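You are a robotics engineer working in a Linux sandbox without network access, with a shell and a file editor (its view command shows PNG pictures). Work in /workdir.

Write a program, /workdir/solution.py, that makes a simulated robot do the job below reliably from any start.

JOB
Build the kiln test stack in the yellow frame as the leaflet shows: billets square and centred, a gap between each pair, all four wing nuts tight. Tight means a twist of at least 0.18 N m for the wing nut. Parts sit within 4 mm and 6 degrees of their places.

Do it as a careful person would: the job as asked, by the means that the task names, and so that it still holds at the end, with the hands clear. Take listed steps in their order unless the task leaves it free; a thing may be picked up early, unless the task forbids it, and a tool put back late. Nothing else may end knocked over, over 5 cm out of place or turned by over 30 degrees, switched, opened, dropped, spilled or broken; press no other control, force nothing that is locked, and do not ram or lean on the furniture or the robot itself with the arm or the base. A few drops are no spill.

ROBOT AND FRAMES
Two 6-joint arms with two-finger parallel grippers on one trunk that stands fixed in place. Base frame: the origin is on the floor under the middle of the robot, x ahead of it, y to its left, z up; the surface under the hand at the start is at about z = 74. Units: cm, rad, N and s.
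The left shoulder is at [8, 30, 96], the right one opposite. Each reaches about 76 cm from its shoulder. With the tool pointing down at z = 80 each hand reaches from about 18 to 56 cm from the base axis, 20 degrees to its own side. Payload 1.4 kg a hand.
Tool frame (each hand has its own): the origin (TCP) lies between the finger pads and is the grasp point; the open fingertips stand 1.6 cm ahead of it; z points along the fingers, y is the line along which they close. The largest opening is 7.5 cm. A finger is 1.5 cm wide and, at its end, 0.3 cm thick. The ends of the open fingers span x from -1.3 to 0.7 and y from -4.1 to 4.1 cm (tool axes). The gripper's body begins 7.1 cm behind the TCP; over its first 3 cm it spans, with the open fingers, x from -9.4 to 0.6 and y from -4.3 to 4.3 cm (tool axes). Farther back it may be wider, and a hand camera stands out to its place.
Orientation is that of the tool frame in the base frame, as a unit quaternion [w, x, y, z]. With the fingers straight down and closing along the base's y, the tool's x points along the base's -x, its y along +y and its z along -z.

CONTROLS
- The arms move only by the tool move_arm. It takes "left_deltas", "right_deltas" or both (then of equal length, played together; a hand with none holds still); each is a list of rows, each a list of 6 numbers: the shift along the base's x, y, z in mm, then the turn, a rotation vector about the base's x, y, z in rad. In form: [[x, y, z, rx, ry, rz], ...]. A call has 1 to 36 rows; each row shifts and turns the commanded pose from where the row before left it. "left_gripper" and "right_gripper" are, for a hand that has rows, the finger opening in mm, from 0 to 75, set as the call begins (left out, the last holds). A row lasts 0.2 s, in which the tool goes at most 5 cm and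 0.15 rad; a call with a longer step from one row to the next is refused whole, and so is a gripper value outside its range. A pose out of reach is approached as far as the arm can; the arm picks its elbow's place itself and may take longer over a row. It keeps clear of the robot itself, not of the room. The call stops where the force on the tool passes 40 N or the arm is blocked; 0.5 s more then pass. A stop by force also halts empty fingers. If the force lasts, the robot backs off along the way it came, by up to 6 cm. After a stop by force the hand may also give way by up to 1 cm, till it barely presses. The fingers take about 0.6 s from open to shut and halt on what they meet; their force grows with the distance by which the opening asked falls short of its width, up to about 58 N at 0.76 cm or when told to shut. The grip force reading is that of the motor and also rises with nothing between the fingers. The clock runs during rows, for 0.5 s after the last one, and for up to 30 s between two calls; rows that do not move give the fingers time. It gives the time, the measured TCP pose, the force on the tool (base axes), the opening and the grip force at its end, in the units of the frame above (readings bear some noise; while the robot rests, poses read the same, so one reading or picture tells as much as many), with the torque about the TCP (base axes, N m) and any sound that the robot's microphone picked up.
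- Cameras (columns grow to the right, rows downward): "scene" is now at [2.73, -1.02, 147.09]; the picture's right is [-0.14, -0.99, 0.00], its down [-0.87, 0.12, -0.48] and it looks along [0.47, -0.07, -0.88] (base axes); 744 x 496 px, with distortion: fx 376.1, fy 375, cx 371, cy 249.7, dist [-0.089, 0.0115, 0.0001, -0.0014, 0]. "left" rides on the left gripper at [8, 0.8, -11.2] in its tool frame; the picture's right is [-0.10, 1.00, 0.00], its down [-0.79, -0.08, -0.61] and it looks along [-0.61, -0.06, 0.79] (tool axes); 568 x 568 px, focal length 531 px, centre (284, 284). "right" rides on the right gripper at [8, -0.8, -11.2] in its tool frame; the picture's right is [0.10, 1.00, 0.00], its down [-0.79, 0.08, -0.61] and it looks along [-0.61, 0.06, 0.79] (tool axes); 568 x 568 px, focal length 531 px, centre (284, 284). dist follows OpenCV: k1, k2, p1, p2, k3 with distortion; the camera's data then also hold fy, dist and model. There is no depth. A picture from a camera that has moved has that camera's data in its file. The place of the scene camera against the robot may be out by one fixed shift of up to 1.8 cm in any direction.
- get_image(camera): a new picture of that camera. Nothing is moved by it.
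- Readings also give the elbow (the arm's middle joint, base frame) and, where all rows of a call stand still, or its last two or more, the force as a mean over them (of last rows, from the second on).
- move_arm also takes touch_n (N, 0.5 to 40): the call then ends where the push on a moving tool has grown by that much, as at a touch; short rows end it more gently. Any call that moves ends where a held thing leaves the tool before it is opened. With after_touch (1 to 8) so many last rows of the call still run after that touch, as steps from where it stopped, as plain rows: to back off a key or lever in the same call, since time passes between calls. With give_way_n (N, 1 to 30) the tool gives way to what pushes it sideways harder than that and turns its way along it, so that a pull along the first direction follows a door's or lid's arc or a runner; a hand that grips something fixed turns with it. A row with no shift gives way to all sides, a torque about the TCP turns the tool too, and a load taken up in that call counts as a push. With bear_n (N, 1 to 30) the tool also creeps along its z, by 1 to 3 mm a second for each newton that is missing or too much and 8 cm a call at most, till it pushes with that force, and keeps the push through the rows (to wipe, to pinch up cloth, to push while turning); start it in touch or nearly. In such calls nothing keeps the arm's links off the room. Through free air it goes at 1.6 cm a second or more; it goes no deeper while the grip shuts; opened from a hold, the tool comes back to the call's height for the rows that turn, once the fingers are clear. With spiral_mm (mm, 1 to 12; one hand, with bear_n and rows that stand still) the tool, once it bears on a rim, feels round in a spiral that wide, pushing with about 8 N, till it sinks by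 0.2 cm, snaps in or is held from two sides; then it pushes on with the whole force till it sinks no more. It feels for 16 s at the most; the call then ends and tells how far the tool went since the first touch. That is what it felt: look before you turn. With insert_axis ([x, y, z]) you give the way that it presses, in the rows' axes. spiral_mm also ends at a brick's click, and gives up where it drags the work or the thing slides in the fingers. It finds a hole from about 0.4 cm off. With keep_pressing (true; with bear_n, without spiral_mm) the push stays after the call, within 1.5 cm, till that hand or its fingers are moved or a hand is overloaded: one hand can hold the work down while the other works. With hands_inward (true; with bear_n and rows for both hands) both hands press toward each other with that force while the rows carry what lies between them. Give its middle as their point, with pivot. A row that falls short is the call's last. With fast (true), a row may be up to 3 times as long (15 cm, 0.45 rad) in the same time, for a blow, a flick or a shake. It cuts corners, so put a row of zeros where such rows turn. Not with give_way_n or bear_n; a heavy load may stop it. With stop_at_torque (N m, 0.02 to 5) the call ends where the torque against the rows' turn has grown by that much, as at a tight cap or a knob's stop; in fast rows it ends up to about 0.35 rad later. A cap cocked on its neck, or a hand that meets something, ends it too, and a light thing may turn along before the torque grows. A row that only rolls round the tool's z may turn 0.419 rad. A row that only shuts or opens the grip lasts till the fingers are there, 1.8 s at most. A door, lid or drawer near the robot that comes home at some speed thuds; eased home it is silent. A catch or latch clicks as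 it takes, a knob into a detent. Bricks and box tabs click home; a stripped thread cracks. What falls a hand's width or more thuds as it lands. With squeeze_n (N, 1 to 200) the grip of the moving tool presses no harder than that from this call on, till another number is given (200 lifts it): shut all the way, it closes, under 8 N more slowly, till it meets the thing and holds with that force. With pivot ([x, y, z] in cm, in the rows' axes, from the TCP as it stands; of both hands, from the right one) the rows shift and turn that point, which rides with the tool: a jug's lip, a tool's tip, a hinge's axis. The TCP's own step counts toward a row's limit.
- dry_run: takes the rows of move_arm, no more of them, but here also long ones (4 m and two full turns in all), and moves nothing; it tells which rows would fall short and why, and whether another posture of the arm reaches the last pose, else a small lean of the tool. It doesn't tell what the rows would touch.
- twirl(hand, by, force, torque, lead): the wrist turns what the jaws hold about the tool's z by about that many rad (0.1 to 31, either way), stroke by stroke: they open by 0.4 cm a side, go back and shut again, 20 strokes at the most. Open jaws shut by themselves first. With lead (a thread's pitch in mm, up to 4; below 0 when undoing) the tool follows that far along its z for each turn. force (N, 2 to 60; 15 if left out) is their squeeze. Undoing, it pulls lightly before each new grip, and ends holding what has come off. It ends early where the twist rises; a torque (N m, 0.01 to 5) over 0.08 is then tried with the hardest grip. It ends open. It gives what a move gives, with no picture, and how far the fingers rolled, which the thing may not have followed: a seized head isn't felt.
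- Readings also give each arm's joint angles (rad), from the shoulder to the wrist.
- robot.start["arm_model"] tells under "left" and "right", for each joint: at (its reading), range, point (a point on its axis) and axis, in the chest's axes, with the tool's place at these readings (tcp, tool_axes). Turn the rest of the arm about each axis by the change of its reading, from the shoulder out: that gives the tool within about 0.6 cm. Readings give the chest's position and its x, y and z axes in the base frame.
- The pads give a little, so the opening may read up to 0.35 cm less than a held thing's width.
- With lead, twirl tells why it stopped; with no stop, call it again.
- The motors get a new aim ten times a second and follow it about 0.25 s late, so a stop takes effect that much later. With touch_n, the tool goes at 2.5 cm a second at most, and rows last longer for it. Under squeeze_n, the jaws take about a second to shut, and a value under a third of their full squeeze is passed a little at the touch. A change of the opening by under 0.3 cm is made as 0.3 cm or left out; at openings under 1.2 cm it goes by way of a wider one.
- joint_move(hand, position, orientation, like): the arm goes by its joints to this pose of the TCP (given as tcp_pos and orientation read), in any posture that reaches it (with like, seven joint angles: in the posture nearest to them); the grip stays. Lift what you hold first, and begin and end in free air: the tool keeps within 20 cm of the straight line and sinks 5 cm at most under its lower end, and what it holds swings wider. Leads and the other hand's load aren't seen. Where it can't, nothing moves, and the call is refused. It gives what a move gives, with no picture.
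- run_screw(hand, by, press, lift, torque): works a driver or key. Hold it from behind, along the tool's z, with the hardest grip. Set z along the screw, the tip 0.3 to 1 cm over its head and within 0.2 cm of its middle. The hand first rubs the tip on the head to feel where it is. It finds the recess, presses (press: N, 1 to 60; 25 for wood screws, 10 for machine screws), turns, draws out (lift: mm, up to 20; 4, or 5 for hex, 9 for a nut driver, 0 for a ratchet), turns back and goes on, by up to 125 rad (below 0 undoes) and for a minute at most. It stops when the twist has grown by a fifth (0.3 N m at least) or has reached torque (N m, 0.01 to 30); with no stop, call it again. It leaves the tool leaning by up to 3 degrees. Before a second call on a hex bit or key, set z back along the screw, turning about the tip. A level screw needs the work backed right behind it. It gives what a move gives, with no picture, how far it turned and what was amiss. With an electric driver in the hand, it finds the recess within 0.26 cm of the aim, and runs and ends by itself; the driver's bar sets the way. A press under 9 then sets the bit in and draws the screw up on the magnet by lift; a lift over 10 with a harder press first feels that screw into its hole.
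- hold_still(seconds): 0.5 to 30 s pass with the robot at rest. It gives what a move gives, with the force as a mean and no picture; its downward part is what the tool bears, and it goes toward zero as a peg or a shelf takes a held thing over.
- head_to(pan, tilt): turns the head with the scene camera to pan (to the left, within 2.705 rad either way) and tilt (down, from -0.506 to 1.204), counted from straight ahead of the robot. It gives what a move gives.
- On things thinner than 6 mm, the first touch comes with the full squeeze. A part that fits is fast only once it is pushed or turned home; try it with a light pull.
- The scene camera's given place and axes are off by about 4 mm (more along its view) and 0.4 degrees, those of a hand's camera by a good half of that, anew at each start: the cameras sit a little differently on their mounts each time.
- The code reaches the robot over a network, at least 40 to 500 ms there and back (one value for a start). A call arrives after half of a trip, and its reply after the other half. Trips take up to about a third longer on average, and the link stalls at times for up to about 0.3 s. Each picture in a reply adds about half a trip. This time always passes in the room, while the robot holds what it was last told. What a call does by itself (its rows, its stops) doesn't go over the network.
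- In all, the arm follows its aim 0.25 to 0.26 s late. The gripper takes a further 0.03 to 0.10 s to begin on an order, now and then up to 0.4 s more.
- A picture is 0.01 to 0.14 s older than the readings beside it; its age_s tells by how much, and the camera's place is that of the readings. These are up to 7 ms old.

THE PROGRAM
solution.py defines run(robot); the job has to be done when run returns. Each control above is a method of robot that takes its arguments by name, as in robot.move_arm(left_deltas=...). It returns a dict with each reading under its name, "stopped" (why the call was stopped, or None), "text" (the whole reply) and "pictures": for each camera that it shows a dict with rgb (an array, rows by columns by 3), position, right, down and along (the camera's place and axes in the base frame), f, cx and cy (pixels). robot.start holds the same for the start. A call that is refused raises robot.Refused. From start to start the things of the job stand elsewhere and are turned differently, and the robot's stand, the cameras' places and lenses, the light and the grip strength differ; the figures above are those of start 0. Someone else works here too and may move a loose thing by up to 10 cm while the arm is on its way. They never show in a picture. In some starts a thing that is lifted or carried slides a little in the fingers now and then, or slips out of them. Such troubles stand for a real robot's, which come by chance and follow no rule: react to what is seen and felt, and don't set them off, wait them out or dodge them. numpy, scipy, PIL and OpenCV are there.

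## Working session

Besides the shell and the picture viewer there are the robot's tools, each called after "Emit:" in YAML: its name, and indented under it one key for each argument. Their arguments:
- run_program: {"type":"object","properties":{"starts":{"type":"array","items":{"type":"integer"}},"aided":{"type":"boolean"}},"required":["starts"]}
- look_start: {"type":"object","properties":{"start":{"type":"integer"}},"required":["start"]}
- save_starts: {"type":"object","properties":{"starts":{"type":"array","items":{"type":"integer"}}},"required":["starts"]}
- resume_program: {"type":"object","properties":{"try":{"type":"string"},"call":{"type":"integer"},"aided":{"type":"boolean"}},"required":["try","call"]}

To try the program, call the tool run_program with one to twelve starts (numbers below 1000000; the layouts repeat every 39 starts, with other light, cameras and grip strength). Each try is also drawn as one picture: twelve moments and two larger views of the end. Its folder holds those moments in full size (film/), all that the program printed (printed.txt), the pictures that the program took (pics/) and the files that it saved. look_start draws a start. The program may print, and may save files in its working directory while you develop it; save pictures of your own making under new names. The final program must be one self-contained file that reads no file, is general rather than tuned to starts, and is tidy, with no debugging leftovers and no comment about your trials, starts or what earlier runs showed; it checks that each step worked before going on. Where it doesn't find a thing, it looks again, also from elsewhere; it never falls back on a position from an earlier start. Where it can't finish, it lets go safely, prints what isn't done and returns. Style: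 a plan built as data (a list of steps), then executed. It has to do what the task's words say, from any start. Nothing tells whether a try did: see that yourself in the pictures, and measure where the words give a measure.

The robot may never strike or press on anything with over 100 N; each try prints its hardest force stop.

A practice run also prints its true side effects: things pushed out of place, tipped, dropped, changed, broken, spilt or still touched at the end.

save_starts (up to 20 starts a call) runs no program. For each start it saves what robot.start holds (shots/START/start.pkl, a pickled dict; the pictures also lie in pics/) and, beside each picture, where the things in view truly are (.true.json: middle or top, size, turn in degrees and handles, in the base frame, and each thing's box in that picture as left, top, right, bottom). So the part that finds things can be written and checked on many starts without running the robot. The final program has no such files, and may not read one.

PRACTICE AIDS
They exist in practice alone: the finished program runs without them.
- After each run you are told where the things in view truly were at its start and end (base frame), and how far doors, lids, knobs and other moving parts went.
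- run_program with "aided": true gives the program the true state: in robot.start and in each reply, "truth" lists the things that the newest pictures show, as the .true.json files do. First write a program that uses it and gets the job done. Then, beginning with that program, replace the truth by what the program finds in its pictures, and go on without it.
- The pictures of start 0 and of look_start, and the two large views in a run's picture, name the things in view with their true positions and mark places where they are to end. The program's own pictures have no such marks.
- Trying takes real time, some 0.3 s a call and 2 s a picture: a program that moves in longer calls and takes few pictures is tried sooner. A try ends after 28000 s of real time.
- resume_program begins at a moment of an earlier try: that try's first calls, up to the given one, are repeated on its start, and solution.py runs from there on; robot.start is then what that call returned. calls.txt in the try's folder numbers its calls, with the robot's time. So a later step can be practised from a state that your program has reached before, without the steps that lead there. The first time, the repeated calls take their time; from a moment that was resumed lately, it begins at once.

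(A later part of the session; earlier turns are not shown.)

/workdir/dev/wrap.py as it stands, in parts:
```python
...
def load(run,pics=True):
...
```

```bash
cd /workdir; awk '$1>=858 && $1<=925' runs/048_start265/notes.txt | grep -v -E "^[0-9]+ (scene|candidate)" | cut -c1-150 | head -60; echo; awk '$1>=1213 && $1<=1260' runs/048_start271/notes.txt | grep -v -E "^[0-9]+ (scene|candidate)" | cut -c1-150 | head -60
```

```text
858 AUDIT 24 True [-0.00 -6.99 0.62] [-0.11 6.91 -0.09] [-3.70 -0.00 0.16] [3.76 0.08 0.43]
858 CHECKPOINT 24 call 858 t 2118.10
858 STEP 25 tighten a wing nut
858 wrench right 1.94 0.15 -76.90 180.00 0.13
860 fit right (nut frame bar bar) 0.92 115 4.01 [-0.06 -0.05 -0.01 | -0.0 0.0 0.0]
860 on rod True 0.44 [0.04 -0.05 0.05] -1.52 expected 0.04 178.36 <186>
862 settle 0 0.14
863 turned 0.99 [0.06 -0.07 -0.08 | -0.4 -0.1 0.2] 1.57 [2.20 1.30 -0.40] M 0.06 h 0.04 2133.80 
864 turned 15.39 [0.02 -0.09 -0.11 | -0.4 -0.4 0.7] 1.58 [-0.70 0.80 -0.20] M 0.07 h 0.04 2135.50 
865 turned 15.44 [0.02 -0.10 -0.10 | -0.4 -0.1 0.6] 1.58 [0.70 0.20 -0.60] M 0.09 h 0.03 2137.20 
866 turned 15.55 [0.04 -0.10 -0.08 | -0.4 -0.3 0.5] 1.58 [3.00 1.50 0.60] M 0.09 h 0.03 2138.80 
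867 turned 15.68 [-0.03 -0.09 -0.13 | -0.6 -0.1 0.4] 1.58 [-0.80 0.10 -0.30] M 0.14 h 0.02 2140.60 
868 turned 12.18 [-0.05 -0.09 -0.14 | -0.5 -0.3 0.3] 1.58 [0.20 0.10 -0.30] M 0.06 h 0.02 2142.20 
871 settle 2 3.59
872 turned 2.68 [0.43 -2.91 0.68 | -5.0 -1.4 -1.6] 0.00 [1.70 -5.50 2.20] M 0.07 h 0.01 2152.30 
872 TROUBLE tighten a wing nut the fingers don't sit square on the wing nut
877 survey () <187>
877 wrench right 2.51 0.15 -76.90 180.00 0.13
879 fit right (nut frame bar bar) 0.93 130 2.05 [-0.03 0.05 0.01 | 0.0 0.0 0.0]
879 on rod True 0.46 [0.02 -0.01 0.06] 103.89 expected 0.01 99.77 <188>
882 settle 1 0.05
883 turned 0.52 [0.04 0.07 0.28 | 0.0 -0.2 0.6] 1.57 [2.40 0.40 2.30] M 0.06 h 0.01 2182.80 
884 turned 15.16 [0.01 -0.05 0.17 | 0.1 -0.2 0.9] 1.58 [0.20 -0.90 0.00] M 0.08 h 0.01 2184.60 
885 turned 15.36 [0.01 -0.03 0.17 | 0.1 -0.2 0.7] 1.58 [-0.60 -1.00 -0.50] M 0.09 h 0.01 2186.20 
886 turned 15.19 [0.02 -0.05 0.17 | -0.0 -0.2 0.8] 1.58 [-3.30 0.10 -0.20] M 0.11 h 0.00 2187.90 
887 turned 15.39 [0.04 -0.06 0.19 | -0.0 -0.3 0.7] 1.58 [-1.90 0.30 0.20] M 0.05 h -0.00 2189.60 
888 turned 15.12 [0.03 -0.01 0.18 | 0.0 -0.2 0.9] 1.58 [-2.20 -0.50 -0.70] M 0.07 h -0.01 2191.30 
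889 turned 15.28 [0.07 0.00 0.21 | -0.1 -0.3 0.8] 1.57 [0.50 0.00 1.40] M 0.08 h -0.01 2192.90 
890 turned 14.93 [0.05 -0.00 0.25 | -0.1 -0.3 1.1] 1.49 [1.10 0.30 0.00] M 0.12 h -0.02 2194.60 
891 turned 14.81 [0.04 -0.00 0.26 | -0.2 -0.4 1.2] 1.49 [4.40 0.40 1.30] M 0.19 h -0.02 2196.30 
892 turned 6.72 [0.02 -0.00 0.24 | -0.4 -0.4 1.3] 1.49 [-0.30 0.20 0.60] M 0.16 h -0.03 2197.70 
893 turned 14.47 [0.00 -0.00 0.20 | -0.5 -0.3 1.6] 1.50 [-0.10 0.70 -0.40] M 0.28 h -0.03 2199.40 
894 turned 6.58 [0.02 -0.05 0.24 | -0.4 -0.3 1.4] 1.50 [0.30 0.30 -0.20] M 0.21 h -0.04 2200.90 
895 turned 6.58 [0.04 -0.03 0.27 | -0.3 -0.4 1.4] 1.50 [4.70 -0.10 1.60] M 0.22 h -0.04 2202.40 
896 turned 6.66 [0.03 -0.04 0.26 | -0.4 -0.4 1.4] 1.50 [2.80 0.30 0.90] M 0.22 h -0.04 2203.80 
897 turned 6.54 [0.04 -0.01 0.27 | -0.5 -0.3 1.5] 1.50 [3.90 0.60 0.70] M 0.25 h -0.04 2205.60 
898 turned 6.41 [0.03 -0.02 0.25 | -0.5 -0.3 1.6] 1.50 [2.70 0.10 0.50] M 0.29 h -0.05 2207.10 
899 turned 3.61 [0.03 0.03 0.26 | -0.3 -0.3 1.8] 1.50 [4.00 0.10 2.90] M 0.28 h -0.05 2208.30 
901 settle 1 0.16
902 turned 0.06 [0.06 0.00 0.22 | 0.7 0.0 1.1] 1.46 [0.30 -1.60 3.60] M 0.13 h -0.05 2217.30 
903 turned 14.45 [0.06 -0.11 0.26 | 0.3 -0.0 1.6] 1.49 [0.20 0.50 0.80] M 0.23 h -0.05 2219.10 
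904 turned 6.01 [0.04 -0.12 0.19 | 0.1 0.1 2.0] 1.49 [-3.60 -1.30 -0.10] M 0.28 h -0.05 2220.60 
905 turned 5.42 [0.03 -0.10 0.22 | 0.0 -0.0 2.6] 1.49 [-2.90 -2.20 -0.90] M 0.32 h -0.06 2222.10 
906 turned 4.21 [0.01 -0.11 0.22 | -0.2 0.1 3.8] 1.50 [-5.00 -1.50 -1.00] M 0.67 h -0.06 2223.50 
907 turned 2.82 [0.01 -0.15 0.23 | -0.5 0.1 5.2] 1.57 [-4.00 -2.30 -0.60] M 0.80 h -0.06 2225.50 
912 AUDIT 25 True [-0.01 -7.06 0.08] [0.01 6.91 -0.10] [-3.66 -0.01 -0.32] [3.79 -0.01 -0.02]
912 CHECKPOINT 25 call 912 t 2237.50
912 STEP 26 tighten a wing nut
912 wrench right 0.50 0 -56.12 180.00 0.13
914 fit right (nut frame bar bar) 0.90 124 0.57 [0.01 0.01 0.02 | 0.0 -0.0 -0.0]
914 on rod True 0.38 [-0.04 0.04 0.23] 32.80 expected 0.04 32.53 <189>
917 settle 1 0.19
918 turned 0.85 [0.03 0.08 -0.01 | 0.0 -0.0 0.3] 1.57 [1.90 1.60 0.80] M 0.01 h 0.04 2253.70 
919 turned 15.34 [0.05 0.03 0.00 | 0.1 -0.1 0.7] 1.58 [1.00 0.50 0.40] M 0.06 h 0.04 2255.40 
920 turned 15.54 [0.06 0.04 0.01 | 0.0 -0.1 0.5] 1.58 [0.40 1.00 0.40] M 0.05 h 0.03 2257.10 
921 turned 15.41 [0.05 0.01 0.01 | -0.1 -0.1 0.6] 1.58 [-0.50 1.20 -0.40] M 0.05 h 0.03 2258.70 
922 turned 15.31 [-0.00 0.09 0.01 | 0.0 0.2 0.7] 1.58 [-0.20 -0.90 -0.20] M 0.06 h 0.02 2260.50 
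923 turned 15.49 [0.04 -0.01 -0.01 | -0.4 0.1 0.5] 1.58 [0.80 0.00 -0.50] M 0.03 h 0.02 2262.20 
924 turned 10.32 [0.05 0.04 0.00 | -0.2 0.0 0.7] 1.58 [0.60 0.10 0.60] M 0.07 h 0.01 2263.60 
925 settle 0 0.17

1214 fit left (nut frame bar bar) 0.85 92 2.35 [-0.05 0.01 0.02 | -0.0 0.0 -0.0]
1214 on rod True 0.37 [0.01 0.00 -0.03] 125.00 expected -0.04 103.67 <216>
1217 settle 2 0.61
1218 turned 1.13 [-0.10 0.01 -0.45 | 0.4 0.6 0.0] 3.87 [3.20 -3.80 0.20] M 0.23 h -0.04 2445.20 
1219 turned 6.18 [-0.09 0.04 -0.52 | 0.4 -0.1 0.7] 3.87 [2.10 -3.40 0.80] M 0.15 h -0.04 2446.40 
1220 turned 5.81 [-0.11 0.07 -0.50 | 0.2 0.2 1.1] 3.84 [0.60 -2.40 1.20] M 0.22 h -0.04 2447.60 
1221 turned 5.62 [-0.13 0.06 -0.51 | 0.1 0.4 1.3] 3.84 [0.20 -1.60 1.00] M 0.23 h -0.04 2448.80 
1222 turned 5.49 [-0.14 0.07 -0.52 | 0.1 0.3 1.4] 3.84 [1.50 -1.90 0.60] M 0.25 h -0.04 2450.00 
1223 turned 2.69 [-0.13 0.08 -0.51 | 0.0 0.5 1.6] 3.84 [0.70 -0.80 0.70] M 0.25 h -0.05 2450.90 
1224 turned 2.66 [-0.15 0.09 -0.54 | -0.0 0.5 1.6] 3.84 [0.70 -1.10 0.90] M 0.26 h -0.05 2451.70 
1225 turned 2.52 [-0.16 0.09 -0.56 | -0.1 0.4 1.8] 3.84 [-0.10 -0.60 0.70] M 0.31 h -0.05 2452.50 
1226 turned 2.38 [-0.15 0.08 -0.54 | -0.1 0.5 1.9] 3.84 [-0.30 -1.70 -0.10] M 0.33 h -0.05 2453.30 
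1227 turned 2.23 [-0.16 0.09 -0.55 | -0.2 0.8 2.1] 3.84 [-1.20 0.00 0.20] M 0.28 h -0.05 2454.10 
1228 turned 2.52 [-0.23 0.10 -0.54 | 0.1 1.0 1.8] 3.81 [-0.50 -0.30 -0.60] M 0.20 h -0.05 2454.90 
1229 turned 2.78 [-0.30 0.15 -0.52 | 0.1 0.9 1.5] 3.81 [0.40 -0.90 1.00] M 0.20 h -0.05 2455.70 
1230 turned 1.80 [-0.58 0.21 -0.53 | -1.5 2.3 2.5] 3.23 [-4.10 0.70 2.40] M 0.50 h -0.05 2456.50 
1230 TROUBLE tighten a wing nut the fingers don't sit square on the wing nut
1236 survey () <217>
1236 wrench left 11.95 0.80 -77.45 90.00 0.26
1239 fit left (nut frame bar bar) 0.75 77 5.02 [0.01 -0.04 0.07 | -0.1 -0.0 -0.0]
1239 on rod True 0.56 [0.01 0.01 -0.03] 103.75 expected -0.05 163.90 <218>
1241 settle 0 0.02
1242 turned 0.20 [0.02 0.03 0.13 | 0.2 -0.3 0.9] 3.90 [0.80 -1.40 2.10] M 0.21 h -0.05 2486.10 
1243 turned 5.54 [0.02 0.04 0.12 | 0.1 -0.4 1.3] 3.90 [1.00 -2.30 1.00] M 0.27 h -0.05 2487.30 
1244 turned 3.02 [0.01 0.03 0.11 | -0.0 -0.5 1.3] 3.90 [0.60 -1.80 1.20] M 0.26 h -0.06 2488.10 
1245 turned 2.54 [0.02 0.03 0.10 | -0.1 -0.4 1.8] 3.90 [1.70 -1.60 2.40] M 0.34 h -0.06 2488.90 
1246 turned 2.23 [-0.02 0.02 0.13 | -0.1 -0.3 2.1] 3.90 [-0.80 -1.20 1.50] M 0.28 h -0.06 2489.70 
1247 turned 1.94 [-0.02 0.02 0.13 | -0.1 -0.2 2.4] 3.90 [-0.80 -1.30 1.90] M 0.49 h -0.06 2490.60 
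1248 turned 1.98 [-0.01 0.02 0.13 | -0.2 0.0 2.3] 3.90 [-0.40 -1.90 2.10] M 0.38 h -0.06 2491.40 
1249 turned 2.26 [0.00 0.02 0.07 | -0.2 -0.1 2.0] 3.90 [-3.00 -0.60 3.00] M 0.46 h -0.06 2492.20 
1250 turned 2.19 [-0.00 0.01 0.13 | -0.2 0.2 2.1] 3.90 [1.10 -2.20 1.30] M 0.45 h -0.06 2493.00 
1253 CHECKPOINT 27 call 1253 t 2496.40
1253 STEP 28 clear the hands
1256 AUDIT 28 True [0.01 -6.97 0.32] [0.05 6.96 -0.11] [-3.63 -0.15 0.03] [3.78 -0.15 -0.06]
1256 CHECKPOINT 28 call 1256 t 2506.10
```

```bash
cd /workdir/dev; cat > /tmp/a.py <<'E'
from wrap import *
np.set_printoptions(precision=2,suppress=True,linewidth=170)
for run,rng in (('048_start265',(867,873)),('048_start271',(995,1001))):
  s,L=load(run)
  for n,name,a,r,t in L:
    if rng[0]<=n<=rng[1] and name=='move_arm':
        sd='left' if 'left_deltas' in a else 'right'
        D=np.array(a[sd+'_deltas'])
        print(n,sd,len(D),D.sum(0),{k:v for k,v in a.items() if 'deltas' not in k},r[sd+'_tcp_pos'],r[sd+'_force'],r[sd+'_ft_torque'],r[sd+'_width'],r[sd+'_joint angles'],(r['stopped'] or '')[:150])
        extra=[l for l in r['text'].split('\n') if not re.match(r'(time|left_|right_|chest|head|left joints|right joints)',l)]
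        if extra: print('      ',extra)
E
PYTHONPATH=.:$PYTHONPATH python /tmp/a.py | cut -c1-330
```

```text
867 right 4 [ 0.46 -0.34  0.05  0.02  0.01 -0.27] {'squeeze_n': 36, 'right_gripper': 0.0} [51.44, -21.84, 90.99] [-0.8, 0.1, -0.3] [-0.02, 0.06, 0.14] 1.58 [0.136, 0.712, 0.0, 1.122, 1.192, 1.709, 1.302] 
868 right 4 [ 0.29 -0.32  0.02  0.01  0.01 -0.21] {'squeeze_n': 36, 'right_gripper': 0.0} [51.46, -21.86, 90.99] [0.2, 0.1, -0.3] [0.05, 0.11, 0.06] 1.58 [0.134, 0.7, 0.0, 1.141, 1.211, 1.714, 1.515] 
869 right 26 [-4.06  4.52 -0.79 -0.18 -0.11  3.16] {'right_gripper': 64.0} [50.89, -19.77, 90.7] [0.2, 3.4, 0.1] [0.01, -0.03, -0.12] 6.4 [0.234, 0.717, 0.0, 1.121, 1.237, 1.339, -1.531] 
870 right 1 [  6.83 -20.09   8.16  -0.06  -0.02  -0.01] {} [50.93, -19.94, 90.8] [0.0, 5.8, -0.4] [0.12, 0.01, -0.18] 6.4 [0.23, 0.716, 0.0, 1.119, 1.241, 1.34, -1.545] 
871 right 1 [  2.03 -17.99   2.61  -0.06  -0.01  -0.01] {} [51.66, -25.32, 91.72] [-0.4, -1.0, -0.1] [0.03, -0.02, 0.0] 6.41 [0.169, 0.714, 0.0, 1.094, 1.281, 1.494, -1.573] 
872 right 2 [-5.81 36.66 -8.12  0.1   0.01 -0.01] {'squeeze_n': 200, 'right_gripper': 0.0} [51.57, -24.65, 91.71] [1.7, -5.5, 2.2] [0.0, 0.0, 0.04] 0.0 [0.185, 0.693, 0.0, 1.131, 1.237, 1.492, -1.517] 
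873 right 1 [  4.48 -30.58   3.71  -0.1   -0.02  -0.03] {} [51.59, -25.09, 91.78] [-0.3, -0.8, 0.6] [0.0, 0.02, -0.03] 0.0 [0.183, 0.693, 0.0, 1.133, 1.239, 1.515, -1.52] 
995 right 4 [ 0.7  -1.89  0.1   0.01 -0.   -0.28] {'squeeze_n': 36, 'right_gripper': 0.0} [39.67, -11.36, 91.08] [2.9, 0.3, 1.7] [-0.07, 0.15, 0.01] 1.6 [0.401, 0.405, 0.0, 1.609, 1.052, 1.59, 1.419] 
996 right 1 [-2.18  1.54  0.64  0.02  0.01 -0.09] {'squeeze_n': 36, 'right_gripper': 0.0} [39.59, -11.26, 91.08] [1.8, -0.5, 3.2] [-0.09, 0.11, 0.08] 1.6 [0.401, 0.393, 0.0, 1.627, 1.049, 1.587, 1.506] 
997 right 26 [ 0.35  8.26  0.67 -0.17 -0.08  3.16] {'right_gripper': 64.0} [39.25, -13.22, 90.8] [2.3, -3.8, 0.6] [-0.04, 0.0, -0.16] 6.37 [0.614, 0.428, 0.0, 1.604, 1.105, 1.639, -1.379] 
998 right 1 [ 4.05 25.42  4.02  0.08 -0.02  0.04] {} [39.21, -11.81, 91.0] [-0.7, -2.0, -0.5] [0.04, 0.02, -0.04] 6.4 [0.634, 0.429, 0.0, 1.588, 1.096, 1.611, -1.386] 
999 right 1 [ 3.6  10.48  0.52  0.05 -0.01  0.02] {} [40.09, -7.13, 91.17] [0.7, 1.3, -0.1] [0.02, -0.03, -0.01] 6.4 [0.667, 0.428, 0.0, 1.574, 0.983, 1.497, -1.431] 
1000 right 2 [ -5.86 -36.83  -1.98  -0.13   0.02  -0.02] {'squeeze_n': 200, 'right_gripper': 0.0} [39.68, -9.44, 91.14] [0.8, 3.3, -0.8] [0.0, 0.01, -0.01] 0.0 [0.653, 0.422, 0.0, 1.585, 1.042, 1.555, -1.438] 
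1001 right 1 [ 1.81 16.16 -1.51  0.05 -0.    0.01] {} [39.74, -9.02, 91.17] [0.2, 0.9, -0.9] [0.05, 0.03, -0.03] 0.0 [0.656, 0.422, 0.0, 1.581, 1.033, 1.548, -1.435] 
```

```bash
cd /workdir; grep -B6 -A6 "met something" runs/048_start267/notes.txt | grep -v -E "^[0-9]+ (scene|candidate|fit|paint)" | cut -c1-250; n=$(grep "met something" runs/048_start267/notes.txt | cut -d' ' -f1); cd dev; cat > /tmp/a.py <<E
from wrap import *
np.set_printoptions(precision=2,suppress=True,linewidth=170)
for run,rng in (('048_start267',($n-4,$n+3)),):
  s,L=load(run)
  for n,name,a,r,t in L:
    if rng[0]<=n<=rng[1] and name=='move_arm':
        sd='left' if 'left_deltas' in a else 'right'
        D=np.array(a[sd+'_deltas'])
        print(n,sd,len(D),D.sum(0),r[sd+'_tcp_pos'],r[sd+'_force'],r[sd+'_ft_torque'],r[sd+'_width'],(r['stopped'] or '')[:150])
E
PYTHONPATH=.:$PYTHONPATH python /tmp/a.py | cut -c1-330; cd ..; grep -E "green|AUDIT" runs/048_start271/notes.txt | grep -E "placed|overseen|AUDIT" | cut -c1-150
```

```text
213 CHECKPOINT 9 call 213 t 468.90
213 STEP 10 thread on a sticker
213 relay right 6.66 [63.92 -38.86] [9.09 -0.00 1.05] 0.66 [57.99 -40.11] 146.59
216 found sticker True [63.87 -38.76 74.80] 104.92 <54>
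218 settle 1 0.21
219 TROUBLE thread on a sticker the fingers met something
224 kept bar (0.92 79) [58.95 -5.75]
215 right 30 [ 528.59  245.57 -179.02   -0.66   -0.12    0.3 ] [60.6, -29.73, 80.77] [0.5, -0.3, 0.8] [-0.02, 0.02, 0.0] 3.86 
217 right 6 [ -6.86   2.75 -33.58  -0.01   0.02   0.01] [59.68, -29.33, 77.18] [-4.5, -1.4, 0.3] [0.02, 0.02, 0.01] 3.86 
218 right 1 [ 9.86 -0.1  19.54 -0.   -0.05  0.01] [60.12, -29.36, 77.62] [1.4, 0.3, -1.0] [0.0, 0.01, -0.01] 3.86 
219 right 5 [ -3.62  -1.74 -27.6    0.02   0.02  -0.01] [60.48, -29.38, 76.92] [-1.4, -0.3, 0.8] [0.02, 0.02, 0.01] 3.86 
220 right 1 [ 2.64  1.37  7.62 -0.01 -0.02  0.  ] [60.51, -29.25, 77.15] [-0.9, -0.7, 0.0] [-0.03, -0.02, 0.0] 3.86 
221 right 1 [0. 0. 0. 0. 0. 0.] [60.57, -29.26, 76.89] [-1.3, 0.0, 0.6] [-0.05, -0.03, 0.01] 4.85 
222 right 8 [ 1.99  0.14 47.55  0.   -0.01 -0.  ] [60.5, -29.34, 80.7] [-1.5, 0.4, -0.5] [0.0, -0.04, 0.01] 4.85 
167 placed green [-0.02 -0.21 0.00] 0.10
191 placed green [0.13 -0.28 0.00] 0.18
212 placed green [-0.12 0.06 0.00] 0.01
215 overseen green (0.94 172) [-0.03 -0.05 -0.00 | 0.0 -0.0 -0.2] <54>
215 overseen green (0.96 178) [0.02 -0.04 0.00 | 0.0 0.0 -0.1] <55>
215 placed green [-0.05 -0.27 0.00] 0.10
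215 placed green [-0.10 0.02 0.00] 0.14
235 placed green [0.18 -0.00 0.00] 0.20
238 overseen green (1.00 183) [-0.04 -0.06 -0.00 | 0.0 -0.0 -0.1] <61>
238 overseen green (0.96 179) [-0.00 -0.00 0.00 | -0.0 0.0 0.0] <62>
238 placed green [0.18 -0.01 0.00] 0.33
238 placed green [-0.10 0.02 0.00] 0.14
374 AUDIT 13 True [-3.70 0.01 -0.23] [3.69 -0.09 -0.26]
530 AUDIT 15 True [-0.07 -7.05 -0.07] [-0.01 6.99 0.01] [-3.69 0.00 -0.24] [3.69 -0.06 -0.19]
983 AUDIT 23 True [-0.09 -7.06 0.00] [-0.02 6.92 -0.08] [-3.72 -0.01 -0.27] [3.67 -0.08 -0.13]
1048 AUDIT 24 True [-0.02 -6.97 0.62] [-0.04 6.93 -0.23] [-3.67 -0.17 0.17] [3.74 -0.16 0.13]
1117 AUDIT 25 True [0.01 -6.99 0.30] [0.04 6.93 -0.22] [-3.63 -0.17 -0.12] [3.77 -0.19 -0.07]
1174 AUDIT 26 True [0.02 -6.98 0.34] [0.03 6.95 -0.07] [-3.64 -0.17 0.02] [3.77 -0.18 -0.09]
1256 AUDIT 28 True [0.01 -6.97 0.32] [0.05 6.96 -0.11] [-3.63 -0.15 0.03] [3.78 -0.15 -0.06]
```

```bash
cd /workdir; df -h . | tail -1; ls; ls dev | head -80; wc -l src/*.py; cat dev/final.py; cat dev/mk.sh
```

```text
/dev/vda        252G   46G   37G  56% /
dev
pics
runs
shots
solution.py
src
src_bak1
src_bak2
src_bak3
src_bak4
src_bak5
src_bak6
src_bak7
src_bak8
src_bak9
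start0
D.pkl
FR.pkl
MM.pkl
SC.pkl
V.pkl
__pycache__
a.pkl
a1.py
acc.py
acc2.py
acc3.py
acc4.py
b.pkl
b0.py
body2.pkl
body2.py
cal.py
cal0.pkl
cal2.py
cal4.pkl
cam1.py
cam2.py
col.py
col2.py
cs.py
dbg.py
e1.py
e10.py
e11.py
e12.py
e13.py
e14.py
e15.py
e2.py
e3.py
e4.py
e5.py
e6.py
e7.py
e8.py
e9.py
ed.py
final.py
final_out.py
hd.py
held.pkl
hs.py
hs2.py
k1.py
kiln.py
kiln_b.py
kiln_old.py
kiln_prev.py
lf.py
lf2.py
lf3.py
lib.py
lo.py
m.png
main_run.py
med_left.png
med_right.png
mk.sh
mk1.py
mont.py
ms.pkl
ms.py
n1.py
n10.py
n11.py
n12.py
n13.py
n14.py
n15.py
n16.py
n17.py
n2.py
n3.py
n4.py
n5.py
   134 src/a_geometry.py
   196 src/b_shapes.py
   281 src/c_vision.py
   307 src/d_finding.py
   361 src/e_arm.py
    91 src/f_room.py
   263 src/g_scene.py
   338 src/h_parts.py
   185 src/i_nearer.py
   277 src/j_nuts.py
   165 src/k_turning.py
   180 src/z_plan.py
  2778 total
import ast, glob, re, sys
src = "".join(open(f).read() for f in sorted(glob.glob('/workdir/src/*.py')))
tree = ast.parse(src)
drop = set()
for node in ast.walk(tree):
    if isinstance(node, ast.Expr) and isinstance(node.value, ast.Call) and getattr(node.value.func, 'id', '') == 'note':
        drop |= set(range(node.lineno, node.end_lineno + 1))
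lines = [l for i, l in enumerate(src.split('\n'), 1) if i not in drop and '# DEV' not in l]
out = re.sub(r'\n{4,}', '\n\n\n', '\n'.join(lines)).rstrip('\n') + '\n'
tree = ast.parse(out)
open('/workdir/dev/final_out.py', 'w').write(out)
# unused locals / attributes / globals
for fn in [n for n in ast.walk(tree) if isinstance(n, ast.FunctionDef)]:
    stores = {n.id for n in ast.walk(fn) if isinstance(n, ast.Name) and isinstance(n.ctx, ast.Store)}
    loads = {n.id for n in ast.walk(fn) if isinstance(n, ast.Name) and isinstance(n.ctx, ast.Load)}
    args = {a.arg for a in fn.args.args} - {'self'}
    un = (stores | args) - loads - {'_'}
    if un: print('unused in', fn.name, un)
loads = {n.id for n in ast.walk(tree) if isinstance(n, ast.Name) and isinstance(n.ctx, ast.Load)}
attrs = {n.attr for n in ast.walk(tree) if isinstance(n, ast.Attribute) and isinstance(n.ctx, ast.Load)}
top = set()
for n in tree.body:
    if isinstance(n, (ast.FunctionDef, ast.ClassDef)): top.add(n.name)
    if isinstance(n, ast.Assign): top |= {m.id for t in n.targets for m in ast.walk(t) if isinstance(m, ast.Name)}
print('unused globals', top - loads - {'run'})
print('unused attrs', {n.attr for n in ast.walk(tree) if isinstance(n, ast.Attribute) and isinstance(n.ctx, ast.Store)} - attrs)
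print('unused methods', {m.name for n in tree.body if isinstance(n, ast.ClassDef) for m in n.body if isinstance(m, ast.FunctionDef)} - attrs - {'__init__'})
print(len(out.split('\n')), 'lines; longest', max(map(len, out.split('\n'))), '; >140:', sum(len(l) > 140 for l in out.split('\n')), '; >130:', sum(len(l) > 130 for l in out.split('\n')))
#!/bin/bash
cat /workdir/src/*.py > /workdir/dev/kiln.py
```

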